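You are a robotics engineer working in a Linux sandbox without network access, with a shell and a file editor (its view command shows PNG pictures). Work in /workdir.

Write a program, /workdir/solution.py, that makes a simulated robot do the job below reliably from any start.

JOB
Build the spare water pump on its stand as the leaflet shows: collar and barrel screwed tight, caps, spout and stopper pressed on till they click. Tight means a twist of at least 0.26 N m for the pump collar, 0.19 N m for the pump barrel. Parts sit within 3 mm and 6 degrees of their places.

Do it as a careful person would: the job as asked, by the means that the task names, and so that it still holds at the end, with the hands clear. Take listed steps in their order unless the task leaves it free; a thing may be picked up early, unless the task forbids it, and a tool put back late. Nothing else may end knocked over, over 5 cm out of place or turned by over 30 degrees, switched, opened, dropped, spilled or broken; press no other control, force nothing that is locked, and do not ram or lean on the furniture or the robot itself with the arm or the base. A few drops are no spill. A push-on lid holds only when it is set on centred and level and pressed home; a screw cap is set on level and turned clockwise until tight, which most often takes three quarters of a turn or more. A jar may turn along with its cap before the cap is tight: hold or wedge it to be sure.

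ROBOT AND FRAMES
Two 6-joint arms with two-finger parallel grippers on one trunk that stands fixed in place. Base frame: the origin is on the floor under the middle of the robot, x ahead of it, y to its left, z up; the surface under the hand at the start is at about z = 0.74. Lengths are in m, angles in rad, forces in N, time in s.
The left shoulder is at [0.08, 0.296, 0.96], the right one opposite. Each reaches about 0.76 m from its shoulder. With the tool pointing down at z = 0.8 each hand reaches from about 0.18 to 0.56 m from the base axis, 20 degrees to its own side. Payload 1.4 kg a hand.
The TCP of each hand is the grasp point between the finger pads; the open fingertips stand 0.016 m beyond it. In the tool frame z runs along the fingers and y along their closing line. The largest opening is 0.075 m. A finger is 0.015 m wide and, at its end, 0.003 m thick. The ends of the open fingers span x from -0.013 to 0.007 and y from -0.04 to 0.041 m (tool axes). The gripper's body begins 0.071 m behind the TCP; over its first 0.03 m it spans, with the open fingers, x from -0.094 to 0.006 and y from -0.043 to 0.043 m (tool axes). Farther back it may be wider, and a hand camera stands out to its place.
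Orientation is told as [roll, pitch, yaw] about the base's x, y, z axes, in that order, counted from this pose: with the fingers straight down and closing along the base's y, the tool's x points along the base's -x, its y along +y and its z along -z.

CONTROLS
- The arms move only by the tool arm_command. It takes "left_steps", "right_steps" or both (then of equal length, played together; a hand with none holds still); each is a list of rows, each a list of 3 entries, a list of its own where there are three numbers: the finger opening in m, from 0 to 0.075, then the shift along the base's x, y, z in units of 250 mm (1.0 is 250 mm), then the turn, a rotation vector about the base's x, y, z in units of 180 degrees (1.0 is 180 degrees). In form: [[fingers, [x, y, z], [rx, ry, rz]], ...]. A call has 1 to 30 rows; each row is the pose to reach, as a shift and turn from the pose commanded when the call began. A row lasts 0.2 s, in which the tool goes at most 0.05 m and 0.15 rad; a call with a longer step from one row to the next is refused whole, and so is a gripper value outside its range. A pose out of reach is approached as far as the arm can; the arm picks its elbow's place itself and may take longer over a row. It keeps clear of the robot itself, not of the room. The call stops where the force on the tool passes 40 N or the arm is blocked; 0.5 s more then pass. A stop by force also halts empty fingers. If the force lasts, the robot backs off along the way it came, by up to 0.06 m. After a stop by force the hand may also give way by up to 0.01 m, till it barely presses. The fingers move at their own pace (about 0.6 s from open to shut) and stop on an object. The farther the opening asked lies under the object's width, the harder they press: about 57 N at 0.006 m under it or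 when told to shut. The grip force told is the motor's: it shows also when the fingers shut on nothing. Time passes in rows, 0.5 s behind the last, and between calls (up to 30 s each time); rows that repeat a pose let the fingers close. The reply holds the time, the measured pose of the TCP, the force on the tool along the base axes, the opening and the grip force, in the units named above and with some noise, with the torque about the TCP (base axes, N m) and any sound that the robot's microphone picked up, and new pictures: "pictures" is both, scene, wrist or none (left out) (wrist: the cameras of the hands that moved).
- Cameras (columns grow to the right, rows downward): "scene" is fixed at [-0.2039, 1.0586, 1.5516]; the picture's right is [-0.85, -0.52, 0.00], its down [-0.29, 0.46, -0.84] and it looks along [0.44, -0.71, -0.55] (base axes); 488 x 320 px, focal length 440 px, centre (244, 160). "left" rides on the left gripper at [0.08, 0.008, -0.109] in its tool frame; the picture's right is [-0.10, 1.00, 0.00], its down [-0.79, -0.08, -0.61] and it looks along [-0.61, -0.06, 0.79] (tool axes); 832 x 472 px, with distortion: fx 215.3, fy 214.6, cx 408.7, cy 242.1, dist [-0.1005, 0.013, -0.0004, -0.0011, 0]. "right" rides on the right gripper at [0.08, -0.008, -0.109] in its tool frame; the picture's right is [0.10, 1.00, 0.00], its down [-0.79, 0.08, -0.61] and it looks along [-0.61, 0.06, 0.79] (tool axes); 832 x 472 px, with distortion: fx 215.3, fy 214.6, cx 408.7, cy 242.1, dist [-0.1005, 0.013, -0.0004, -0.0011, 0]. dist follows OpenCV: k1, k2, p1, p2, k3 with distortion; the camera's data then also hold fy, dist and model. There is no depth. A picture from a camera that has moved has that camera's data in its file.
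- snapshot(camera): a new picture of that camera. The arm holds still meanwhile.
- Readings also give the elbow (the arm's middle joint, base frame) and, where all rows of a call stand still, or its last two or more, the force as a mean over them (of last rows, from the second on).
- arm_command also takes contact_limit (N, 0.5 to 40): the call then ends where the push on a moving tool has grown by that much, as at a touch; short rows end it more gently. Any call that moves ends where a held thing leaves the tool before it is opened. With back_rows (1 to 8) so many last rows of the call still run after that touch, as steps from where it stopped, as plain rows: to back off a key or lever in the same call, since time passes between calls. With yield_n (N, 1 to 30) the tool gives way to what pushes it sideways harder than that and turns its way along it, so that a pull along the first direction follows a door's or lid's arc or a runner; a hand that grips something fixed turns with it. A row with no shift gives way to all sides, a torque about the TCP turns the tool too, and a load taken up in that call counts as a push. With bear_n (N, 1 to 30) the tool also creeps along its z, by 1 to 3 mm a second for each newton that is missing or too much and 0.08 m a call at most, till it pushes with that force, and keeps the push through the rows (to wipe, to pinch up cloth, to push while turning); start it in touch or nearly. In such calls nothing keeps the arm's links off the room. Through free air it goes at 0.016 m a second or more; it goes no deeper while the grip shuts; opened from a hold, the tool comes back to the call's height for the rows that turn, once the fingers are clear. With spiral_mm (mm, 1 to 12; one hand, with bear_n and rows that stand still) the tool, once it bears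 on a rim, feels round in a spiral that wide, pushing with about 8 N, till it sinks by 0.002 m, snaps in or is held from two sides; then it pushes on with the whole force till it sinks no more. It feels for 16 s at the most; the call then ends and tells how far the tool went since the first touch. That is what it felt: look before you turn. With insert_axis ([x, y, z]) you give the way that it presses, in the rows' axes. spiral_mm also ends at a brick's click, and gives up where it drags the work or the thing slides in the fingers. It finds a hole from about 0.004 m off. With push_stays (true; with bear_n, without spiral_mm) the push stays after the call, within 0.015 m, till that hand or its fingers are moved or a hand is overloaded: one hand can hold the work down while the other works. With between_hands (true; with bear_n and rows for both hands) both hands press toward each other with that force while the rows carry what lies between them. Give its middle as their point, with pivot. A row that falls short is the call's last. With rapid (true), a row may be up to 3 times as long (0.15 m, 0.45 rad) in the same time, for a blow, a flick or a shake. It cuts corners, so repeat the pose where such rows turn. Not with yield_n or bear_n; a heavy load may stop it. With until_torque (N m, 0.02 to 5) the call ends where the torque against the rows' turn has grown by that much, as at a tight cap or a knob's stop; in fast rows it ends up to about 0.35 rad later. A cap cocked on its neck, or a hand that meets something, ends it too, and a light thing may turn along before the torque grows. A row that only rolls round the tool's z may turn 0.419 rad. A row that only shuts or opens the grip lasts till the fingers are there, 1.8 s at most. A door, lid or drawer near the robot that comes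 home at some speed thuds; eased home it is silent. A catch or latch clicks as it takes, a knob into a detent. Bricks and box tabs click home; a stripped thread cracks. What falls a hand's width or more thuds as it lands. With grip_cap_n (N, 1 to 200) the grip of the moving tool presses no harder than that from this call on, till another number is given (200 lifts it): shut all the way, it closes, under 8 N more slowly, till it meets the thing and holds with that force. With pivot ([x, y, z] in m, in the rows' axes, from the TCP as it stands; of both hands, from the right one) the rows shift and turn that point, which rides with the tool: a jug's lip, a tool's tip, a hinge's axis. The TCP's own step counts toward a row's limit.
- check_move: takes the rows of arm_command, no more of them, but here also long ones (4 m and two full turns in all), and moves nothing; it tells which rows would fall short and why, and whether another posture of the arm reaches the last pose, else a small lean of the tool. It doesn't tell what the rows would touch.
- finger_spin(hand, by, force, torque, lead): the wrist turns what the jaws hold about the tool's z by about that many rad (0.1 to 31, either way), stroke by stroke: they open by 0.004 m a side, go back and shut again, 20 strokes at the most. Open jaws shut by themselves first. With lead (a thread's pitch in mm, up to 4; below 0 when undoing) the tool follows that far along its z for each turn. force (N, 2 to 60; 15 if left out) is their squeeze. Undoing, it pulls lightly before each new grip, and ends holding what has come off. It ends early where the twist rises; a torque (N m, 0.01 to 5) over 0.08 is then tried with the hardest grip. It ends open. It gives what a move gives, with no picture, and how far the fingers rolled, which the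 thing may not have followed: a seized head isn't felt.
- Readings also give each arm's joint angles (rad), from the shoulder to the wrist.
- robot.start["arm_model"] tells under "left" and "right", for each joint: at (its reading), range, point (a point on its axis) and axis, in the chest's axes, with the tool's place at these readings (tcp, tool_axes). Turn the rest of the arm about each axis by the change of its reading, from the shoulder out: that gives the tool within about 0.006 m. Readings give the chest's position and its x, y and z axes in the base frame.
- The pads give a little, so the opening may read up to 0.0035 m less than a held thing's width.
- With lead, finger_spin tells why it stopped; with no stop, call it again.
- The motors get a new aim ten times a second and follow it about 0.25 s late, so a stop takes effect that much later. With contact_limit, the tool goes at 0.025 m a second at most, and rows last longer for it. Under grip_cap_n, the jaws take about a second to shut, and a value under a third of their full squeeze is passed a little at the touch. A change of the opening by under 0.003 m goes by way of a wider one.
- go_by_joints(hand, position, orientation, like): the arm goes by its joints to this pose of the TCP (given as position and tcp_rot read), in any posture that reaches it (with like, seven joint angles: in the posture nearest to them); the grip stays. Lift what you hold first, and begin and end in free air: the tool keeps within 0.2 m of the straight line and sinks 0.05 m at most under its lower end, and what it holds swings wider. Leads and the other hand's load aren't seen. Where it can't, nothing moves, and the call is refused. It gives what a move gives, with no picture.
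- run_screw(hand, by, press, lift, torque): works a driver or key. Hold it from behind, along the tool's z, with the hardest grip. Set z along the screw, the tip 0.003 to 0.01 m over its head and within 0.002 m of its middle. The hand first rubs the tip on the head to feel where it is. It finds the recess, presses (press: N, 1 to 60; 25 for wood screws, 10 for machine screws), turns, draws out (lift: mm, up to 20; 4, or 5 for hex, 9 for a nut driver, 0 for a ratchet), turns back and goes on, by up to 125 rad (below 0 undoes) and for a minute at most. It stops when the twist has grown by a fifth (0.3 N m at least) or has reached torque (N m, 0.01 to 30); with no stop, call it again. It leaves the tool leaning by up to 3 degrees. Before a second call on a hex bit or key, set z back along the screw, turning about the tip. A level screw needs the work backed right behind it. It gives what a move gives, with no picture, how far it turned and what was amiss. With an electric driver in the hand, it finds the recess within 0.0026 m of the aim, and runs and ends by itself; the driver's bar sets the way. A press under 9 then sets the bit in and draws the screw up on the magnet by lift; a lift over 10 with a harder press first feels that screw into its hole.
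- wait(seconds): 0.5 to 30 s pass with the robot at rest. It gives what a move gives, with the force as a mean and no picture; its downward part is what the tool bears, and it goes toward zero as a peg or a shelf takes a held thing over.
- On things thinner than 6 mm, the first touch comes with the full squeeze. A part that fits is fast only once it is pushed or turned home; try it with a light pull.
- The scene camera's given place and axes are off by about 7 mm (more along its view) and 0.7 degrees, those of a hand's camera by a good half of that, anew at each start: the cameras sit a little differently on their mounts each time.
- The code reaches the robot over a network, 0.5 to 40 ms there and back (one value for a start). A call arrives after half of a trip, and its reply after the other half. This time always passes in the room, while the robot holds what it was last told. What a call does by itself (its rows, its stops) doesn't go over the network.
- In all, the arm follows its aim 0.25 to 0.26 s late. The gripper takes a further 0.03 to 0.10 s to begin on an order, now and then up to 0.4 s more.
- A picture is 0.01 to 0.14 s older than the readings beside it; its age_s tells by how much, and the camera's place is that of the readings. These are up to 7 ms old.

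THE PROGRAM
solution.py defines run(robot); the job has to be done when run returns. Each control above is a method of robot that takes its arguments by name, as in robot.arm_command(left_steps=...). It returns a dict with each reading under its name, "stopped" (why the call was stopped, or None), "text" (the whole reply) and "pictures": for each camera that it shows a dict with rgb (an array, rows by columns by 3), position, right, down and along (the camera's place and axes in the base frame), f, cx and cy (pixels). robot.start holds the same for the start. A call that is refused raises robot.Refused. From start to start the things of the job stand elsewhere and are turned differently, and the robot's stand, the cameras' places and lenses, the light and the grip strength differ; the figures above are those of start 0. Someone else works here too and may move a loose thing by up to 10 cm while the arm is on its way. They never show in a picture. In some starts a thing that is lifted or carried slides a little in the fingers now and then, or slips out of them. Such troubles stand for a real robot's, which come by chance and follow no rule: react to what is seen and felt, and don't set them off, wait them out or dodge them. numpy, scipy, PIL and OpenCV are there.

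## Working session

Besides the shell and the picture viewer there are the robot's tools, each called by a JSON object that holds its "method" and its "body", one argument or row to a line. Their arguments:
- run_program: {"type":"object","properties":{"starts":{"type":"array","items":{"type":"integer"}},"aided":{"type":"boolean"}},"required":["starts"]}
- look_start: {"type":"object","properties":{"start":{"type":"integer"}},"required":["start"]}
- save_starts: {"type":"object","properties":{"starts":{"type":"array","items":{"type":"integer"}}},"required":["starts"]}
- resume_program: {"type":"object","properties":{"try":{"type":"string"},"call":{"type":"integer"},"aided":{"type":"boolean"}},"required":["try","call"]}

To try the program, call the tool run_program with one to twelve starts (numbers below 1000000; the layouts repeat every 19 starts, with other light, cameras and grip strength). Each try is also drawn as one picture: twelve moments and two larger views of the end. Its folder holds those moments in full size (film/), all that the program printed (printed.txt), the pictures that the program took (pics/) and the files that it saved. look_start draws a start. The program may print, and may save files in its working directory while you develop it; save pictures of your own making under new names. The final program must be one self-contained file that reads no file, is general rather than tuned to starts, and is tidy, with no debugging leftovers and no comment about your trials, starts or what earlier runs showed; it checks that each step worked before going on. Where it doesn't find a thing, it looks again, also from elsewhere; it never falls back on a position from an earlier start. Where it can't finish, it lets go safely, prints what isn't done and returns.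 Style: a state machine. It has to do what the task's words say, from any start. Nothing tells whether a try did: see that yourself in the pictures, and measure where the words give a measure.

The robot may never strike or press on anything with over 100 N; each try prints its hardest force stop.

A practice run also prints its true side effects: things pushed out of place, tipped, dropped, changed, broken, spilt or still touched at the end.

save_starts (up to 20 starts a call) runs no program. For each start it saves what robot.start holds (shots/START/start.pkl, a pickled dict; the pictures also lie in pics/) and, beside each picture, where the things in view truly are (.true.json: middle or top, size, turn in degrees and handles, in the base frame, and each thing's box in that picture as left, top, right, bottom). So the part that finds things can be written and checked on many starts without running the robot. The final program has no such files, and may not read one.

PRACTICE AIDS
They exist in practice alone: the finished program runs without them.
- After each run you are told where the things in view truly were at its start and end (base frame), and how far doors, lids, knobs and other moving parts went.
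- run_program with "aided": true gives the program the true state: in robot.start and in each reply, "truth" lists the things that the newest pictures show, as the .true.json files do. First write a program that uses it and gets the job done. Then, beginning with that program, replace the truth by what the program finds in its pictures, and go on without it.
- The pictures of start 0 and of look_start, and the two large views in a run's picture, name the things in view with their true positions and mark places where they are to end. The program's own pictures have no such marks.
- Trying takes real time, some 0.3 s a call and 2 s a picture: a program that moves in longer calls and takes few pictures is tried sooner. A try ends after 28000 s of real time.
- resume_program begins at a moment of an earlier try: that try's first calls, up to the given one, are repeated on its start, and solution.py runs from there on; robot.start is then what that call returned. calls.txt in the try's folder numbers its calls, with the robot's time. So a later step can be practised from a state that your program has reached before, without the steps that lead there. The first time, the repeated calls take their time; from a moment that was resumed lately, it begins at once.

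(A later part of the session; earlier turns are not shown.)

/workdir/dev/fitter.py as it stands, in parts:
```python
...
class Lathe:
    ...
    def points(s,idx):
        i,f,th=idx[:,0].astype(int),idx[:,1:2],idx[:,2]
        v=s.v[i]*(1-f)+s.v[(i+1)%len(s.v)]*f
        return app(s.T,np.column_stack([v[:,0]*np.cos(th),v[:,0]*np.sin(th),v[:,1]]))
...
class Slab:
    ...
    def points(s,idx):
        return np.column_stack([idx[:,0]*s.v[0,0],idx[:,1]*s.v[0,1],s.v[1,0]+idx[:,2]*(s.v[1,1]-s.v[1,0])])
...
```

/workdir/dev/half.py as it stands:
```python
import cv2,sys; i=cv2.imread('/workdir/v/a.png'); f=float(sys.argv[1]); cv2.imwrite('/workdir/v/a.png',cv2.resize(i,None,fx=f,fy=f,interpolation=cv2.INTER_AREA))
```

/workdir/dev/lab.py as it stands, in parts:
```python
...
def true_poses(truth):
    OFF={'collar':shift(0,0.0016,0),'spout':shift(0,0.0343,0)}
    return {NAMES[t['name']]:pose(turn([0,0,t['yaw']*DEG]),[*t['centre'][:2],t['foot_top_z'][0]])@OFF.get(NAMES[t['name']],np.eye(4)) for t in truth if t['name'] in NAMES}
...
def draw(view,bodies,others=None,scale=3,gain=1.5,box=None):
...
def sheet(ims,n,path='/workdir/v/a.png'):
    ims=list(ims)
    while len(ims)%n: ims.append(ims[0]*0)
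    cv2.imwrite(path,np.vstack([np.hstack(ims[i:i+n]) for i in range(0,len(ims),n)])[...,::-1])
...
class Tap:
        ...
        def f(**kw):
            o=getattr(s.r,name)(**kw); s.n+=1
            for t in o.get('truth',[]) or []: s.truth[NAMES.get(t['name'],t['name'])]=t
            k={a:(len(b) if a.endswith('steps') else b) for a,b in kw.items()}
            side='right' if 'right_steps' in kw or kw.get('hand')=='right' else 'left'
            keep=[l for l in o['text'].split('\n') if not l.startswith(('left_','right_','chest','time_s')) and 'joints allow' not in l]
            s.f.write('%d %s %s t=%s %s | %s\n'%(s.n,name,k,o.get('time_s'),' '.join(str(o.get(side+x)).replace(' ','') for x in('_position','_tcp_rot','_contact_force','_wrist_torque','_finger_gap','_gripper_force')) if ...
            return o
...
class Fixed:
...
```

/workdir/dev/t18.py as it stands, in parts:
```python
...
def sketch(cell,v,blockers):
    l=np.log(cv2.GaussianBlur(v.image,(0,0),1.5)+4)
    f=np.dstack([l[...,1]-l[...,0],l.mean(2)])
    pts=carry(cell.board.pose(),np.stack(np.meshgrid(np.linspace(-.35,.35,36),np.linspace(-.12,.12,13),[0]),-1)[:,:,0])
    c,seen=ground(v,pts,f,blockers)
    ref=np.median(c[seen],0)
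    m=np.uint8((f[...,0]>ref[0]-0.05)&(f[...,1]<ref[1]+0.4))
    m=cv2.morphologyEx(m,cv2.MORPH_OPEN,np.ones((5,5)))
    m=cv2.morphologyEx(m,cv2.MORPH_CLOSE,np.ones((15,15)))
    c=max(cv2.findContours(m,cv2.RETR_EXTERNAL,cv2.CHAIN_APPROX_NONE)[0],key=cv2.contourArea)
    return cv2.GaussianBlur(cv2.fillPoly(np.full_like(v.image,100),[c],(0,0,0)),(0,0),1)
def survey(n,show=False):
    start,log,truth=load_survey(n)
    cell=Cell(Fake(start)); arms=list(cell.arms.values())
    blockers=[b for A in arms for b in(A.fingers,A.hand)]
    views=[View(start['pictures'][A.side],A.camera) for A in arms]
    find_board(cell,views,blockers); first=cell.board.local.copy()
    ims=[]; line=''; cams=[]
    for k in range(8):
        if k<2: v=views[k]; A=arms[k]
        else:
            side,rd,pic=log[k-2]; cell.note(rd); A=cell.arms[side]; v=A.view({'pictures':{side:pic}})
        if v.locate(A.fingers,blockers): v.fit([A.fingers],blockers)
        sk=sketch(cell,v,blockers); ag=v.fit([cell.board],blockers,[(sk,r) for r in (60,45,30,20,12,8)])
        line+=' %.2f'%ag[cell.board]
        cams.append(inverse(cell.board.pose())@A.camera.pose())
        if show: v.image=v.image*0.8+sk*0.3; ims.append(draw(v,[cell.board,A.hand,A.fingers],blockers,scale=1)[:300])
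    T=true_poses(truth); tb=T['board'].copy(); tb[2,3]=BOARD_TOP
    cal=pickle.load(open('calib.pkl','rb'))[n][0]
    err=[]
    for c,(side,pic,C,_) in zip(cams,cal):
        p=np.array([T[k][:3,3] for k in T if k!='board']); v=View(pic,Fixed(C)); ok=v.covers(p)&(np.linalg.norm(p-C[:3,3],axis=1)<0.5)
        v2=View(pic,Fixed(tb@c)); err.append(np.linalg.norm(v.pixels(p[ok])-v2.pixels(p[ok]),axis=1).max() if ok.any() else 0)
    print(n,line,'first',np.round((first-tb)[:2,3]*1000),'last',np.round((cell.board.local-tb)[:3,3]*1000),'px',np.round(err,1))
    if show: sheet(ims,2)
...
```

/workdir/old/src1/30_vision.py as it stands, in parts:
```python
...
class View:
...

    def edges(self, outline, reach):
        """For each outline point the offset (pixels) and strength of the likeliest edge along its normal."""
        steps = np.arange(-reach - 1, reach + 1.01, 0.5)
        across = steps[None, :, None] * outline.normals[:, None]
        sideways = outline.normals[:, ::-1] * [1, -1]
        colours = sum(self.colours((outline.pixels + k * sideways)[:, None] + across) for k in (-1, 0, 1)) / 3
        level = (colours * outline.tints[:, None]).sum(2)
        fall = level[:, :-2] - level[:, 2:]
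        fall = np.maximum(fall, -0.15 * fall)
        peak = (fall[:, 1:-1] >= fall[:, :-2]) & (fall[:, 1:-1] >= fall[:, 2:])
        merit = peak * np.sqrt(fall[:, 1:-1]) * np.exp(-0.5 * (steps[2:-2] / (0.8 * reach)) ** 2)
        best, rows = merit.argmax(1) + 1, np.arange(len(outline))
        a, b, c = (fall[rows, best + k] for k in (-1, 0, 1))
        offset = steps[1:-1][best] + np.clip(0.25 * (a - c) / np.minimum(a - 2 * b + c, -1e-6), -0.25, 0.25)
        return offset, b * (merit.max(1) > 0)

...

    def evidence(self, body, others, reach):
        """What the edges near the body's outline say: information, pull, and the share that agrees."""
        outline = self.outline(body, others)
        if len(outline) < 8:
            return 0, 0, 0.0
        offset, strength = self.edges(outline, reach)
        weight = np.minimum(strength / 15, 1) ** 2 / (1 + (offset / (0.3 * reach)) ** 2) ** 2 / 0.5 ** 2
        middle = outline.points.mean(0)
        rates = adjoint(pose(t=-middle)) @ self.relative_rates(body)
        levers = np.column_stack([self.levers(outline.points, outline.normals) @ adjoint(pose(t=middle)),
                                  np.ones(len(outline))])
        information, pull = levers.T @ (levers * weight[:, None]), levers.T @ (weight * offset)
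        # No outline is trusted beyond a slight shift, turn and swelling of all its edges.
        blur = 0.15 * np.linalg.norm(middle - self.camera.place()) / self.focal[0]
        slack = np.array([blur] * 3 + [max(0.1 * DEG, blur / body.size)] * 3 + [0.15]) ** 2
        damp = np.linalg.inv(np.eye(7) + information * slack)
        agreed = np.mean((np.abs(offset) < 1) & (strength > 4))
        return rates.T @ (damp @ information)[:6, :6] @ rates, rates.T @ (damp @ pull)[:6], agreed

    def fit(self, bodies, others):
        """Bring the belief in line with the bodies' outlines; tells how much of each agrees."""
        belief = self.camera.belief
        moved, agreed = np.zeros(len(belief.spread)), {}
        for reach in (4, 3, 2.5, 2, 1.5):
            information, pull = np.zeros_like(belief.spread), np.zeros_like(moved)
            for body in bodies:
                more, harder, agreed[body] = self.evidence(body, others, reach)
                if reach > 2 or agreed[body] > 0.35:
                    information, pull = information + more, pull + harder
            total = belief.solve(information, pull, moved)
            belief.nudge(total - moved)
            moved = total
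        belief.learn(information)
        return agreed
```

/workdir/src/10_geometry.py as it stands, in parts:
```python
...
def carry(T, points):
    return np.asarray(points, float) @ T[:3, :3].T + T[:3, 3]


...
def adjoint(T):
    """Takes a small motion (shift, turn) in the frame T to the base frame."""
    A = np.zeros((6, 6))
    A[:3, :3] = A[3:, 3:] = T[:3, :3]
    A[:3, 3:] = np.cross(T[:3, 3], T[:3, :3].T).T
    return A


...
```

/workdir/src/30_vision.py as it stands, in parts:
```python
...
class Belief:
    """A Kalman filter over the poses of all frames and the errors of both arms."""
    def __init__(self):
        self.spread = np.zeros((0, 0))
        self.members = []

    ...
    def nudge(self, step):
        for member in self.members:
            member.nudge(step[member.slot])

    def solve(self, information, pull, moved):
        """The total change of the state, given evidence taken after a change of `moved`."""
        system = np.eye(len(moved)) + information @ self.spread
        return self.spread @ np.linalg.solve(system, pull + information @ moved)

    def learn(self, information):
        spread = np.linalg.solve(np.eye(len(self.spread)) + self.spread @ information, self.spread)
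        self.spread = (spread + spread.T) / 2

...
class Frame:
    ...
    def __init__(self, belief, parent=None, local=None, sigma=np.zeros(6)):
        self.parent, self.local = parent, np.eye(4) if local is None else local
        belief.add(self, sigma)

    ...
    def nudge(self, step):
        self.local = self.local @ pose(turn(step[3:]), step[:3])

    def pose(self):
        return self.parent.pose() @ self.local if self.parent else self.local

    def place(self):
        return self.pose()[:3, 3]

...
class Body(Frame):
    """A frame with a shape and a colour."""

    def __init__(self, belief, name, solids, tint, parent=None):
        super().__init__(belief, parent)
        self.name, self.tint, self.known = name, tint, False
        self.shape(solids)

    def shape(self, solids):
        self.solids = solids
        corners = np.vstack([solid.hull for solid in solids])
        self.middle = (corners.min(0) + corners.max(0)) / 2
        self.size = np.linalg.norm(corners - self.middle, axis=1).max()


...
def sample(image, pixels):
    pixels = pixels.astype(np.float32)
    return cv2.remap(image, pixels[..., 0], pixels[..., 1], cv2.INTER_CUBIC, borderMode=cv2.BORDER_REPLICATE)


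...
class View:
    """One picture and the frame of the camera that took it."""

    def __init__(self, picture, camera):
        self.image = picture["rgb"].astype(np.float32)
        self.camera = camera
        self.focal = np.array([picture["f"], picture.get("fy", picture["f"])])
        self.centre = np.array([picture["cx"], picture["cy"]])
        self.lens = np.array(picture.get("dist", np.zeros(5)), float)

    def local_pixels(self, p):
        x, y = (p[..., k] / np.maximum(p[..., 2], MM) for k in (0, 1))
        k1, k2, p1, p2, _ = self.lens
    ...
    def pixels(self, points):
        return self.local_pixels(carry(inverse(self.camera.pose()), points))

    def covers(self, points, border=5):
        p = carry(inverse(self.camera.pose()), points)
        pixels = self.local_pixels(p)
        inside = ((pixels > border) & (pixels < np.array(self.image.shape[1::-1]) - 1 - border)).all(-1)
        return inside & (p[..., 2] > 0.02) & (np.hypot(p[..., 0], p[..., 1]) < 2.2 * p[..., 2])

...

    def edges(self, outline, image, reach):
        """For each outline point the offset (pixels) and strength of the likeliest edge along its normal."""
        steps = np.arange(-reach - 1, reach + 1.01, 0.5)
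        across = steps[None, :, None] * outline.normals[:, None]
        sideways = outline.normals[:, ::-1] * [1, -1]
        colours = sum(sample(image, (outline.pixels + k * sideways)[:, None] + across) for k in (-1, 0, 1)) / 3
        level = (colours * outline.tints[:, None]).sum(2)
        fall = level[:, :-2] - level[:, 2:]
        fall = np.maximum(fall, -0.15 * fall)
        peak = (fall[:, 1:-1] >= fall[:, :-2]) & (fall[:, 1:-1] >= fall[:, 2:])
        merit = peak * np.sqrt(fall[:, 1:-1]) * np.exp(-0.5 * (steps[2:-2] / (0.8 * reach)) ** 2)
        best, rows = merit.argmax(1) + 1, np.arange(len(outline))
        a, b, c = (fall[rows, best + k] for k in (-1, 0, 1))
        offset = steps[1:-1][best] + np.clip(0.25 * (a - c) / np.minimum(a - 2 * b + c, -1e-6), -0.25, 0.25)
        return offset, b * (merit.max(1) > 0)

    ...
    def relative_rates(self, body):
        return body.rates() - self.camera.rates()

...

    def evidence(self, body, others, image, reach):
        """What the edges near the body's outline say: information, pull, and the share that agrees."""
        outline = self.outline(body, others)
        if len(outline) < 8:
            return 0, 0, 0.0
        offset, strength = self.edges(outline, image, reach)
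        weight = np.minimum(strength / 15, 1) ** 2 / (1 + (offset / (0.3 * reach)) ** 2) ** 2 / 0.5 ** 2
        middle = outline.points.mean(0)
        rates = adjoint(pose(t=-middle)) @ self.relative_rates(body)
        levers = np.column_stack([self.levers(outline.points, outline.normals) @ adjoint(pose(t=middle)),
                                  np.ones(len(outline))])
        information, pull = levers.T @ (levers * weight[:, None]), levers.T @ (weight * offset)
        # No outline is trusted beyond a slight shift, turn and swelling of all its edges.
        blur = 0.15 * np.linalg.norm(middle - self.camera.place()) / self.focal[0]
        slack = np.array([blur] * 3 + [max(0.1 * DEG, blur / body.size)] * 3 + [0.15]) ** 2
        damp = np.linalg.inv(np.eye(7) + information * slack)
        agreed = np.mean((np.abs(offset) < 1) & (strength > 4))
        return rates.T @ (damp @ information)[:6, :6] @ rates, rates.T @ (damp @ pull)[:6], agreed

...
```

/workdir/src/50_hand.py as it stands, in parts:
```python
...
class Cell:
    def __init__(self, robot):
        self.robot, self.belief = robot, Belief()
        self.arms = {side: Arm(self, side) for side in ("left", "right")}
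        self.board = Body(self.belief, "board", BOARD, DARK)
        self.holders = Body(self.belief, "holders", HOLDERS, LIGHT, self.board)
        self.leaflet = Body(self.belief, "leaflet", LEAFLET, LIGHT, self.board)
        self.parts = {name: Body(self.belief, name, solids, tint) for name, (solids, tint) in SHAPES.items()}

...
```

View /workdir/v/a.png

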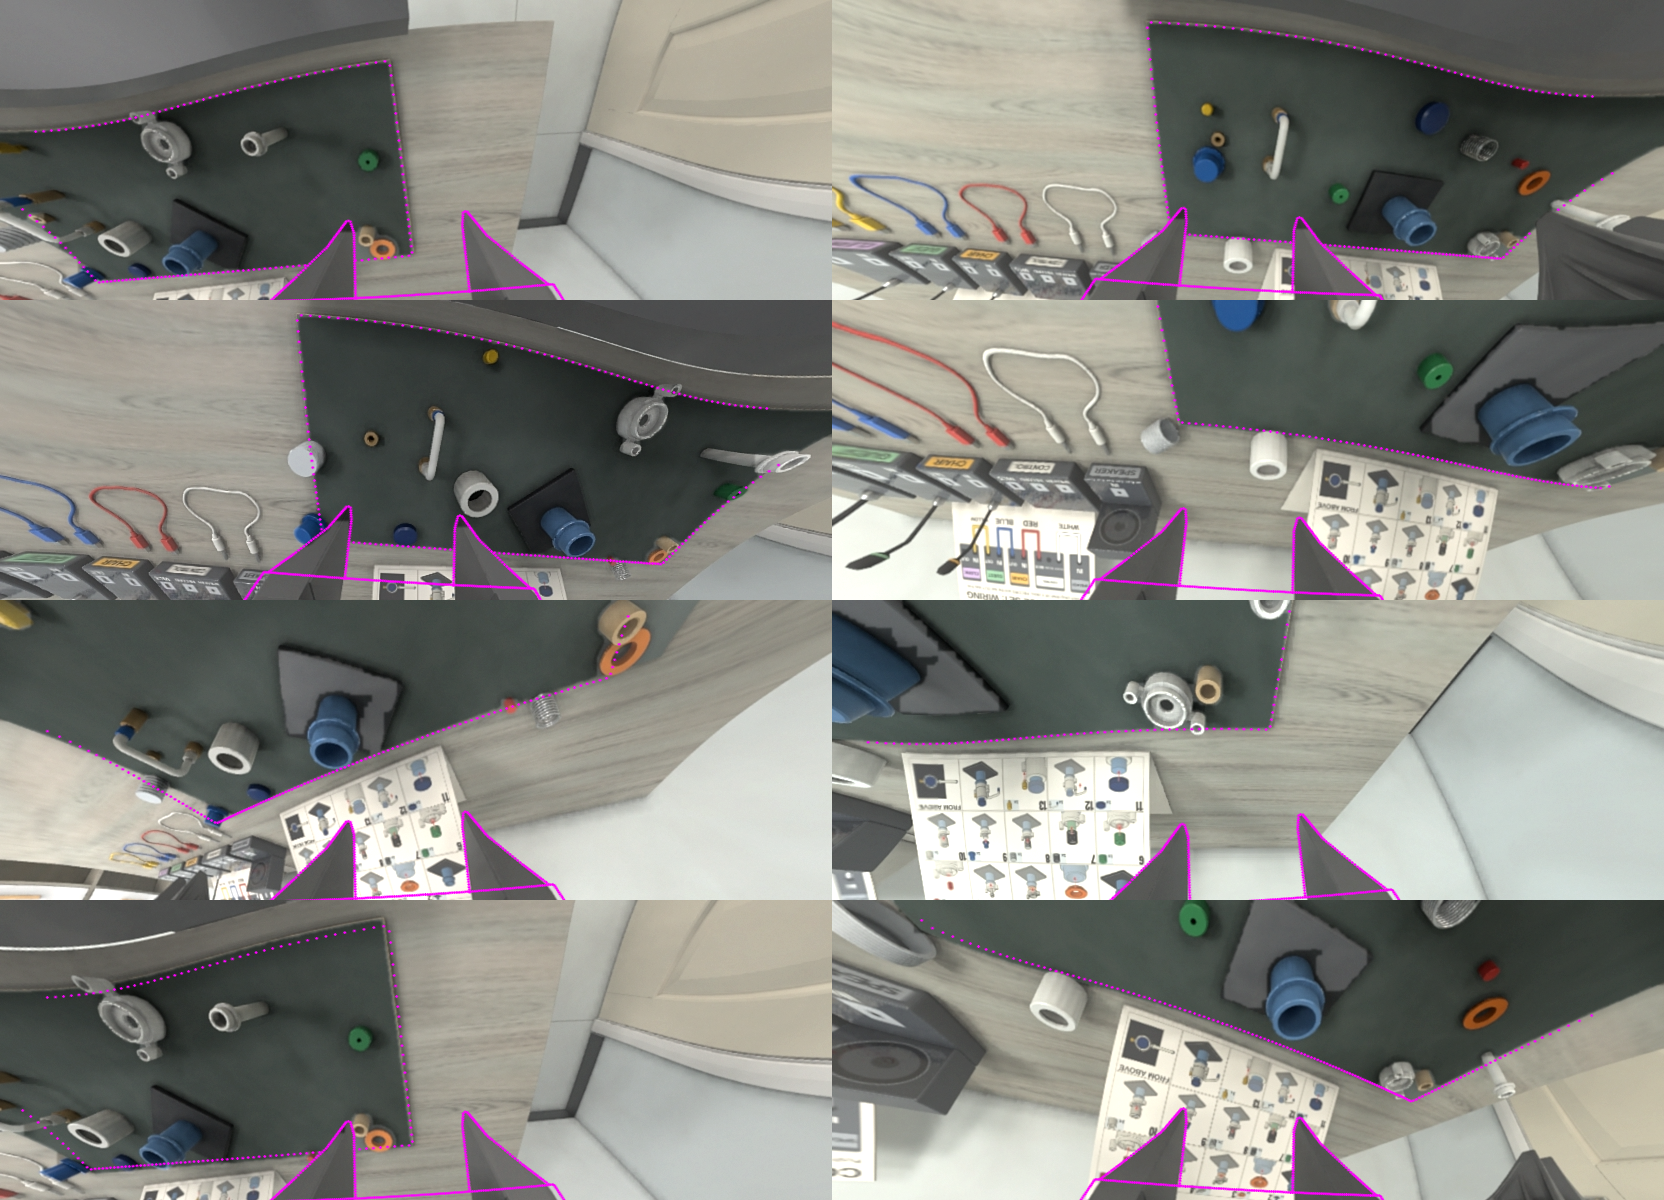

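```bash
cd /workdir; python - <<'E'
p='src/30_vision.py'; s=open(p).read()
s=s.replace('''    def __init__(self, belief, name, solids, tint, parent=None):
        super().__init__(belief, parent)
        self.name, self.tint, self.known = name, tint, False''','''    def __init__(self, belief, name, solids, tint, parent=None, blur=0.15):
        super().__init__(belief, parent)
        self.name, self.tint, self.blur, self.known = name, tint, blur, False''')
s=s.replace('''    """A frame with a shape and a colour."""''','''    """A frame with a shape, a colour, and an outline that is true to `blur` pixels."""''')
s=s.replace("blur = 0.15 * np.linalg","blur = body.blur * np.linalg")
s=s.replace("return inside & (p[..., 2] > 0.02) & (np.hypot(p[..., 0], p[..., 1]) < 2.2 * p[..., 2])","return inside & (p[..., 2] > 0.4 * np.linalg.norm(p, axis=-1)) & (np.linalg.norm(p, axis=-1) < self.RANGE)")
s=s.replace('''    """One picture and the frame of the camera that took it."""
''','''    """One picture and the frame of the camera that took it."""

    RANGE = 0.62
''')
open(p,'w').write(s)
p='src/50_hand.py'; s=open(p).read()
s=s.replace('"board", BOARD, DARK)','"board", BOARD, DARK, blur=1.5)')
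open(p,'w').write(s)
E
cd dev; python t18.py
```

```text
0  0.82 0.91 0.84 0.39 0.49 0.43 0.19 0.03 first [-12.  -9.] last [ 9. -6.  0.] px [1.2 1.5 0.7 5.  2.2 0.6 2.9 6.6]
1  0.73 0.68 0.48 0.38 0.10 0.37 0.06 0.49 first [ 22. -48.] last [-9. -9. -0.] px [ 1.2  0.8  0.9  3.7 16.1 15.3 10.9  3.5]
2  0.66 0.75 0.42 0.40 0.50 0.36 0.37 0.07 first [-10.  -4.] last [-8.  0.  0.] px [ 1.8  2.6  4.   7.9  2.3  3.4  3.4 10.5]
3  0.62 0.88 0.89 0.13 0.77 0.39 0.04 0.78 first [2. 0.] last [ 4. -4. -0.] px [3.3 0.5 0.5 4.6 2.  6.7 6.6 2.3]
4  0.44 0.69 0.63 0.05 0.50 0.00 0.41 0.14 first [2. 0.] last [-2. -3. -0.] px [ 0.8  0.4  0.8  7.6  1.1  4.2  1.2 10.8]
5  0.91 0.86 0.49 0.40 0.48 0.20 0.74 0.19 first [4. 9.] last [-8.  1.  0.] px [ 1.7  3.4  2.8  5.2  5.   8.4  1.9 10.4]
6  0.46 0.81 0.80 0.08 0.60 0.05 0.21 0.04 first [-18. -10.] last [-2. -3.  0.] px [ 3.1  0.4  0.9  6.4  6.2  4.5  3.9 18.1]
7  0.69 0.87 0.82 0.21 0.44 0.36 0.65 0.62 first [15. -1.] last [-2.  0.  0.] px [2.3 2.4 2.2 4.3 5.9 4.9 4.7 2.4]
8  0.85 0.91 0.92 0.90 0.45 0.64 0.05 0.79 first [  2. -60.] last [-12.  -0.   0.] px [0.9 0.5 0.7 3.1 2.1 2.1 3.5 2. ]
9  0.07 0.67 0.84 0.49 0.92 0.63 0.04 0.77 first [  2. -10.] last [ 2. -1.  0.] px [9.3 3.4 0.7 4.6 0.6 4.4 4.3 2. ]
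10  0.81 0.85 0.74 0.22 0.09 0.57 0.72 0.55 first [-8. 30.] last [-0. -4.  0.] px [0.9 1.1 1.3 6.6 6.  1.6 1.6 2.1]
11  0.86 0.86 0.85 0.48 0.41 0.49 0.74 0.58 first [-18. -10.] last [-1.  0.  0.] px [0.4 0.9 0.3 8.8 5.  1.5 0.9 2.1]
12  0.47 0.71 0.84 0.11 0.84 0.39 0.62 0.84 first [2. 0.] last [-1. -5.  0.] px [10.6  1.6  0.5  6.6  2.  12.4  8.7  1.3]
13  0.72 0.73 0.69 0.14 0.48 0.20 0.49 0.06 first [  2. -10.] last [-6. -5.  0.] px [ 2.1  1.1  0.4  4.5  2.1 12.7  1.9 10.5]
14  0.27 0.89 0.87 0.40 0.80 0.64 0.41 0.55 first [-3.  2.] last [-4. -3. -0.] px [0.9 0.6 0.9 7.5 3.3 6.6 5.1 1.9]
15  0.74 0.85 0.93 0.64 0.71 0.63 0.64 0.53 first [ 2. 20.] last [-4. -1.  0.] px [1.5 0.9 0.9 5.1 3.4 1.8 1.1 2.3]
16  0.76 0.92 0.63 0.75 0.91 0.65 0.54 0.83 first [-15.   1.] last [ 7. -5.  0.] px [0.8 2.8 3.3 3.8 2.8 2.7 1.3 4.9]
17  0.49 0.86 0.83 0.19 0.59 0.08 0.64 0.42 first [  2. -20.] last [6. 4. 0.] px [5.5 2.  2.7 3.7 2.4 8.6 5.8 3.4]
18  0.77 0.54 0.47 0.04 0.38 0.45 0.44 0.29 first [-11.   2.] last [ 4. -5.  0.] px [0.3 1.6 1.9 4.  2.1 0.8 2.4 5.6]
18.078232526779175
```

```bash
cd /workdir; sed -i 's/BOARD, DARK, blur=1.5)/BOARD, DARK, blur=0.25)/' src/50_hand.py; cd dev; python t18.py
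```

```text
0  0.82 0.93 0.88 0.73 0.59 0.46 0.62 0.61 first [-12.  -9.] last [ 8. -5.  0.] px [1.2 1.4 1.1 1.4 0.6 1.3 0.4 3.2]
1  0.73 0.72 0.69 0.56 0.35 0.53 0.56 0.74 first [ 22. -48.] last [-16.  -7.  -0.] px [0.9 0.8 0.9 1.2 2.5 1.7 1.  1.8]
2  0.66 0.79 0.79 0.65 0.61 0.42 0.34 0.65 first [-10.  -4.] last [-9.  2.  0.] px [1.8 1.8 1.1 2.2 4.2 2.6 4.  0.8]
3  0.62 0.88 0.89 0.62 0.82 0.48 0.67 0.83 first [2. 0.] last [ 2. -1. -0.] px [3.1 0.5 0.6 1.1 0.8 2.6 2.7 2.1]
4  0.44 0.71 0.72 0.51 0.59 0.41 0.44 0.79 first [2. 0.] last [-2. -2. -0.] px [0.8 0.4 0.3 1.1 2.1 3.7 0.9 1.3]
5  0.91 0.87 0.81 0.72 0.78 0.64 0.73 0.73 first [4. 9.] last [-8. -2.  0.] px [1.6 3.  1.8 2.7 3.1 2.4 2.8 2.3]
6  0.47 0.81 0.80 0.52 0.55 0.42 0.24 0.73 first [-18. -10.] last [-9. -7.  0.] px [ 3.1  0.4  0.7  1.3 25.7  5.8  7.7  1.7]
7  0.68 0.87 0.80 0.63 0.65 0.51 0.64 0.74 first [15. -1.] last [-7. -2.  0.] px [2.3 2.2 2.1 2.3 3.1 2.4 2.1 2.8]
8  0.84 0.88 0.92 0.90 0.78 0.72 0.70 0.79 first [  2. -60.] last [-14.   2.   0.] px [0.5 0.4 0.3 1.7 0.6 0.8 2.5 0.8]
9  0.05 0.67 0.92 0.93 0.90 0.77 0.83 0.89 first [  2. -10.] last [1. 2. 0.] px [10.   3.4  0.9  2.   0.6  1.4  0.7  0.5]
10  0.81 0.85 0.79 0.68 0.54 0.86 0.72 0.72 first [-8. 30.] last [-1. -2.  0.] px [1.3 0.7 0.9 1.5 0.4 1.5 0.6 2.3]
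11  0.87 0.87 0.85 0.59 0.61 0.50 0.74 0.83 first [-18. -10.] last [-1.  0.  0.] px [0.5 1.  0.7 4.1 0.3 1.6 0.7 0.8]
12  0.36 0.73 0.84 0.67 0.85 0.60 0.65 0.85 first [2. 0.] last [-3. -6.  0.] px [6.7 0.7 0.6 1.9 1.2 8.9 7.3 0.6]
13  0.73 0.73 0.71 0.51 0.56 0.41 0.50 0.69 first [  2. -10.] last [-7. -5.  0.] px [2.  1.  0.6 1.4 2.4 2.1 1.6 1.4]
14  0.45 0.90 0.93 0.83 0.76 0.07 0.51 0.87 first [-3.  2.] last [ 3. -9.  0.] px [ 9.5  1.3  1.4  1.2  5.  45.9 11.8  2.3]
15  0.72 0.86 0.97 0.95 0.90 0.73 0.80 0.92 first [ 2. 20.] last [-5. -2.  0.] px [1.5 0.8 0.8 1.6 0.3 1.7 0.5 0.7]
16  0.76 0.93 0.89 0.84 0.95 0.68 0.76 0.93 first [-15.   1.] last [ 9. -4.  0.] px [0.8 2.7 1.7 3.5 1.9 1.6 1.5 2.1]
17  0.53 0.86 0.82 0.60 0.74 0.46 0.60 0.76 first [  2. -20.] last [7. 5. 0.] px [3.6 1.8 2.  1.1 1.9 3.6 3.9 1.4]
18  0.77 0.58 0.50 0.09 0.37 0.43 0.63 0.07 first [-11.   2.] last [ 2. -7.  0.] px [0.2 1.5 1.7 3.8 0.9 0.3 0.8 7.5]
21.058774948120117
```

```bash
cd /workdir/dev; cat > t19.py <<'E'
from lab import *
cal=pickle.load(open('calib.pkl','rb')); ims=[]
for n,k in((14,5),(14,6),(6,4),(18,7),(12,5),(4,6)):
    side,pic,C,_=cal[n][0][k]; tb=true_poses(cal[n][2])['board']; tb[2,3]=BOARD_TOP
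    v=View(pic,Fixed(C)); b=Body(Belief(),'b',BOARD,DARK); b.local=tb
    for p in((-.4095,.159,0),(-.4095,0.05,0),(-.3,.159,0),(-.4095,-.159,0)):
        q=carry(tb,p)
        if not v.covers(q): ims.append(np.zeros((240,240,3),np.uint8)); continue
        u=np.rint(v.pixels(q)); ims.append(draw(v,[b],scale=4,box=(u[0]-30,u[1]-30,u[0]+30,u[1]+30),gain=1.8))
sheet(ims,8)
E
python t19.py
```

```text
(no output)
```

View /workdir/v/a.png

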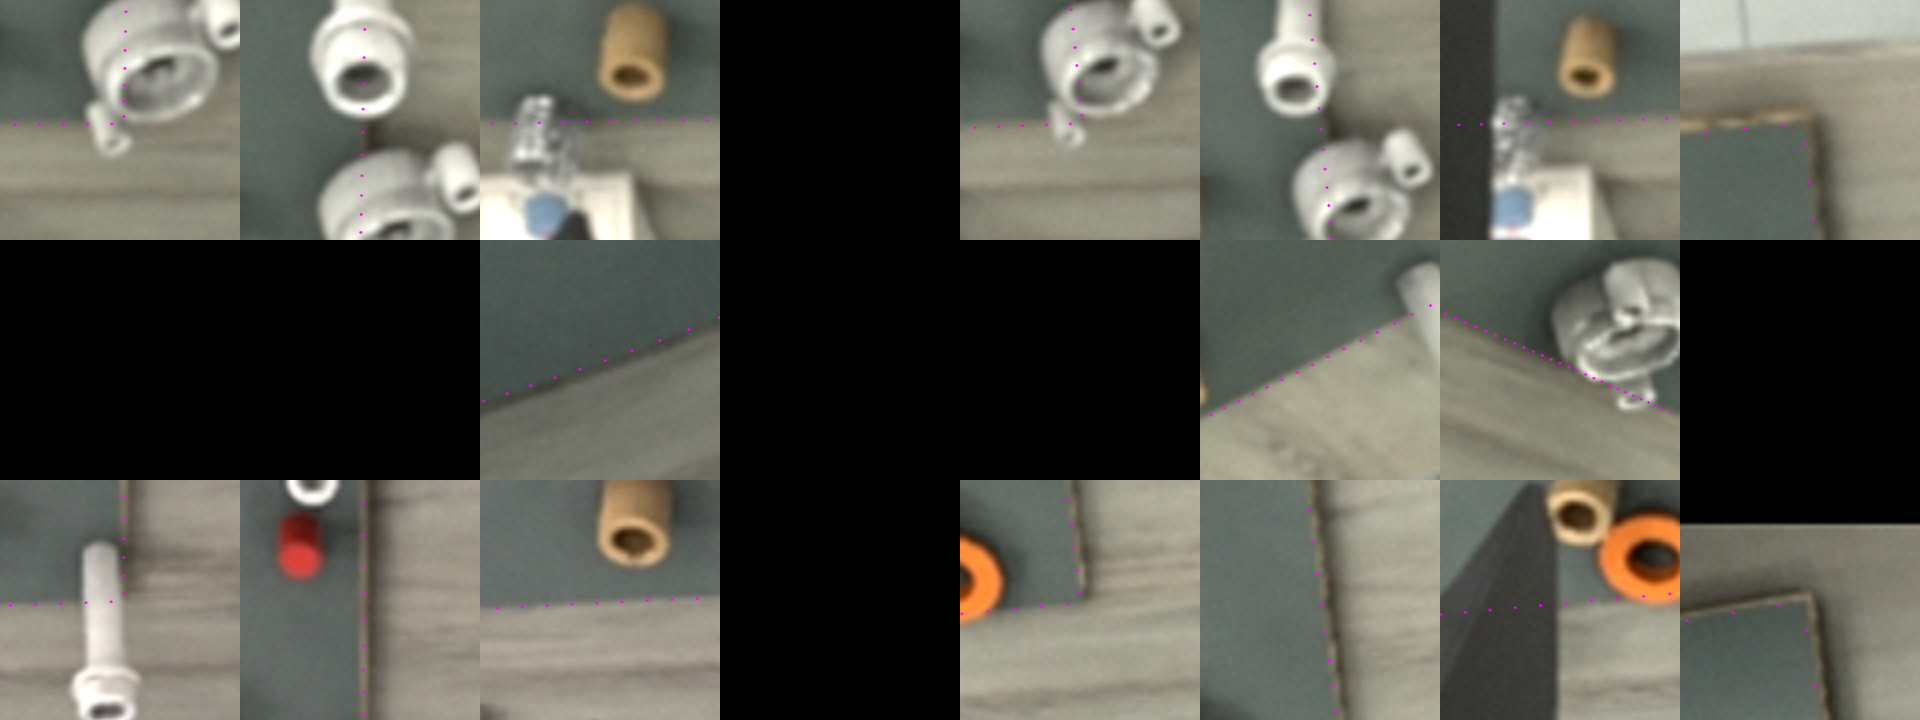

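```bash
cd /workdir; python - <<'E'
p='src/30_vision.py'; s=open(p).read()
a=s.index('    def evidence(')
s=s[:a]+'''    def evidence(self, body, others, reach):
        """What the edges near the body's outline say: information, pull, and the share that agrees."""
        outline = self.outline(body, others)
        if len(outline) < 8:
            return 0, 0, 0.0
        offset, strength = self.edges(outline, reach)
        weight = np.minimum(strength / 15, 1) ** 2 / (1 + (offset / (0.3 * reach)) ** 2) ** 2 / max(0.5, reach - 4) ** 2
        middle = outline.points.mean(0)
        rates = adjoint(pose(t=-middle)) @ self.relative_rates(body)
        levers = np.column_stack([self.levers(outline.points, outline.normals) @ adjoint(pose(t=middle)),
                                  np.ones(len(outline))])
        information, pull = levers.T @ (levers * weight[:, None]), levers.T @ (weight * offset)
        # No outline is trusted beyond a slight shift, turn and swelling of all its edges.
        blur = body.blur * np.linalg.norm(middle - self.camera.place()) / self.focal[0]
        slack = np.array([blur] * 3 + [max(0.1 * DEG, blur / body.size)] * 3 + [body.blur]) ** 2
        damp = np.linalg.inv(np.eye(7) + information * slack)
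        agreed = np.mean((np.abs(offset) < 1) & (strength > 4))
        return rates.T @ (damp @ information)[:6, :6] @ rates, rates.T @ (damp @ pull)[:6], agreed

    def fit(self, bodies, others, reaches=(4, 3, 2.5, 2, 1.5)):
        """Bring the belief in line with the bodies' outlines; tells how much of each agrees."""
        belief = self.camera.belief
        moved, agreed = np.zeros(len(belief.spread)), {}
        for reach in reaches:
            information, pull = np.zeros_like(belief.spread), np.zeros_like(moved)
            for body in bodies:
                more, harder, agreed[body] = self.evidence(body, others, reach)
                if reach > 2 or agreed[body] > 0.35:
                    information, pull = information + more, pull + harder
            total = belief.solve(information, pull, moved)
            belief.nudge(total - moved)
            moved = total
        belief.learn(information)
        return agreed
'''
s=s.replace("def edges(self, outline, image, reach)","def edges(self, outline, reach)").replace("sample(image, (outline.pixels","sample(self.image, (outline.pixels")
open(p,'w').write(s)
p='dev/t18.py'; s=open(p).read()
a=s.index("    m=np.uint8((f"); b=s.index("def survey(")
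s=s[:a]+'''    soft=np.clip(np.maximum((ref[0]-0.025-f[...,0])/0.06,(f[...,1]-ref[1]-0.3)/0.3),0,1)
    m=np.uint8(soft<0.5)
    m=cv2.morphologyEx(m,cv2.MORPH_OPEN,np.ones((5,5)))
    c=max(cv2.findContours(m,cv2.RETR_EXTERNAL,cv2.CHAIN_APPROX_NONE)[0],key=cv2.contourArea)
    m=cv2.morphologyEx(cv2.fillPoly(0*m,[c],1),cv2.MORPH_CLOSE,cv2.getStructuringElement(cv2.MORPH_ELLIPSE,(K,K)))
    import copy; w=copy.copy(v); w.image=np.dstack([cv2.GaussianBlur(np.float32(1-m)*100,(0,0),1)]*3)
    return w
K=41
'''+s[b:]
s=s.replace("ag=v.fit([cell.board],blockers,[(sk,r) for r in (60,45,30,20,12,8)])","ag=sk.fit([cell.board],blockers,(60,45,30,20,14,10,7,5,4,3))").replace("sk*0.3","sk.image*0.3").replace("(0,0),1.5)+4","(0,0),1.2)+4")
open(p,'w').write(s)
E
cd dev; python t18.py
```

```text
0  0.90 0.94 0.91 0.85 0.76 0.63 0.65 0.65 first [-12.  -9.] last [11. -5. -0.] px [2.3 3.4 1.5 3.1 1.4 2.1 1.1 7.1]
1  0.67 0.89 0.82 0.90 0.80 0.91 0.94 0.89 first [ 22. -48.] last [-12.  -7.  -0.] px [0.8 2.4 1.3 1.2 2.4 1.7 1.1 5. ]
2  0.76 0.80 0.91 0.95 0.90 0.96 0.85 0.97 first [-10.  -4.] last [-9.  4.  0.] px [1.8 1.5 1.5 1.4 2.1 1.9 1.6 3.5]
3  0.84 0.90 0.86 0.59 0.83 0.52 0.74 0.65 first [2. 0.] last [ 5.  2. -0.] px [3.5 2.  2.  3.9 1.8 3.4 2.1 4.1]
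4  0.84 0.88 0.81 0.77 0.76 0.66 0.81 0.76 first [2. 0.] last [-6. -2. -0.] px [6.3 1.4 1.6 1.5 7.5 3.2 4.9 2.3]
5  0.86 0.87 0.84 0.81 0.82 0.67 0.76 0.79 first [4. 9.] last [-7.  0. -0.] px [3.2 4.5 2.1 2.4 5.3 2.8 3.3 2.9]
6  0.78 0.83 0.79 0.69 0.80 0.56 0.69 0.77 first [-18. -10.] last [ 6. -0. -0.] px [4.3 1.9 1.3 1.8 1.8 3.1 2.2 5.9]
7  0.89 0.96 0.99 0.94 0.54 0.79 0.77 0.89 first [15. -1.] last [-8. -2. -0.] px [1.6 1.8 1.9 3.2 3.1 2.8 1.3 3.9]
8  0.78 0.90 0.92 1.00 0.77 0.84 0.86 0.86 first [  2. -60.] last [-10.   2.  -0.] px [2.7 3.5 1.7 1.8 2.7 1.2 2.  2.3]
9  0.72 0.85 0.65 0.93 0.87 0.56 0.76 0.87 first [  2. -10.] last [12. -7. -0.] px [10.8  4.1  1.8  4.2  2.4 16.4 12.   1.4]
10  0.79 0.90 0.84 0.84 0.81 0.99 0.92 0.84 first [-8. 30.] last [ 1.  1. -0.] px [1.1 1.6 1.7 1.4 1.4 1.3 1.  4.5]
11  0.90 0.91 0.79 0.81 0.80 0.82 0.75 0.83 first [-18. -10.] last [ 1.  1. -0.] px [2.3 1.9 1.2 1.7 2.  0.7 0.9 2. ]
12  0.79 0.81 0.94 0.54 0.79 0.75 0.78 0.71 first [2. 0.] last [-3. -3. -0.] px [4.  3.9 3.1 4.7 2.9 2.6 1.4 3. ]
13  0.79 0.78 0.80 0.64 0.69 0.55 0.76 0.72 first [  2. -10.] last [-5. -4. -0.] px [1.  2.7 1.1 0.9 1.8 1.3 0.9 3.2]
14  0.69 0.88 0.94 0.66 0.66 0.62 0.71 0.83 first [-3.  2.] last [-1.  0.  0.] px [1.4 2.1 1.9 4.6 2.9 3.6 2.5 5.1]
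15  0.88 0.98 1.00 0.87 0.84 0.62 0.82 0.77 first [ 2. 20.] last [-0. -1. -0.] px [2.9 1.6 1.8 4.2 3.3 6.3 1.9 2.3]
16  0.86 0.90 0.91 0.78 0.87 0.88 0.89 0.80 first [-15.   1.] last [12. -3.  0.] px [2.4 1.9 1.7 4.5 2.1 3.1 1.  6.5]
17  0.90 0.83 0.76 0.49 0.78 0.58 0.86 0.69 first [  2. -20.] last [6. 7. 0.] px [3.9 3.5 3.4 2.  3.  3.1 1.8 1.3]
18  0.85 0.97 0.87 0.95 0.86 0.87 0.86 0.75 first [-11.   2.] last [ 6. -4. -0.] px [0.8 1.3 1.4 1.4 0.9 0.9 0.8 3.3]
23.191324710845947
```

```bash
cd /workdir/dev; cat > t20.py <<'E'
from lab import *
cal=pickle.load(open('calib.pkl','rb')); ims=[]
for n,k in((14,5),(18,3),(2,3),(4,4),(6,5),(15,5)):
    side,pic,C,_=cal[n][0][k]; tb=true_poses(cal[n][2])['board']; tb[2,3]=BOARD_TOP
    v=View(pic,Fixed(C))
    pts=carry(tb,np.stack(np.meshgrid(np.linspace(-.38,.38,36),np.linspace(-.14,.14,13),[0]),-1)[:,:,0])
    sm=cv2.GaussianBlur(v.image,(0,0),1.0)
    ref=np.median(sample(sm,v.pixels(pts))[v.covers(pts)],0)
    l=np.log(sm/ref+0.15); a=l[...,0]-l[...,1]; b=l[...,2]-l[...,1]; br=l.mean(2)-np.log(1.15)
    ims+=[np.clip(v.image*1.3,0,255).astype(np.uint8)[:300,120:720],np.dstack([np.clip(128+b*1000,0,255).astype(np.uint8)]*3)[:300,120:720],np.dstack([np.clip(60+a*1000,0,255).astype(np.uint8)]*3)[:300,120:720]]
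sheet(ims,3)
E
python t20.py; python half.py 0.8
```

```text
(no output)
```

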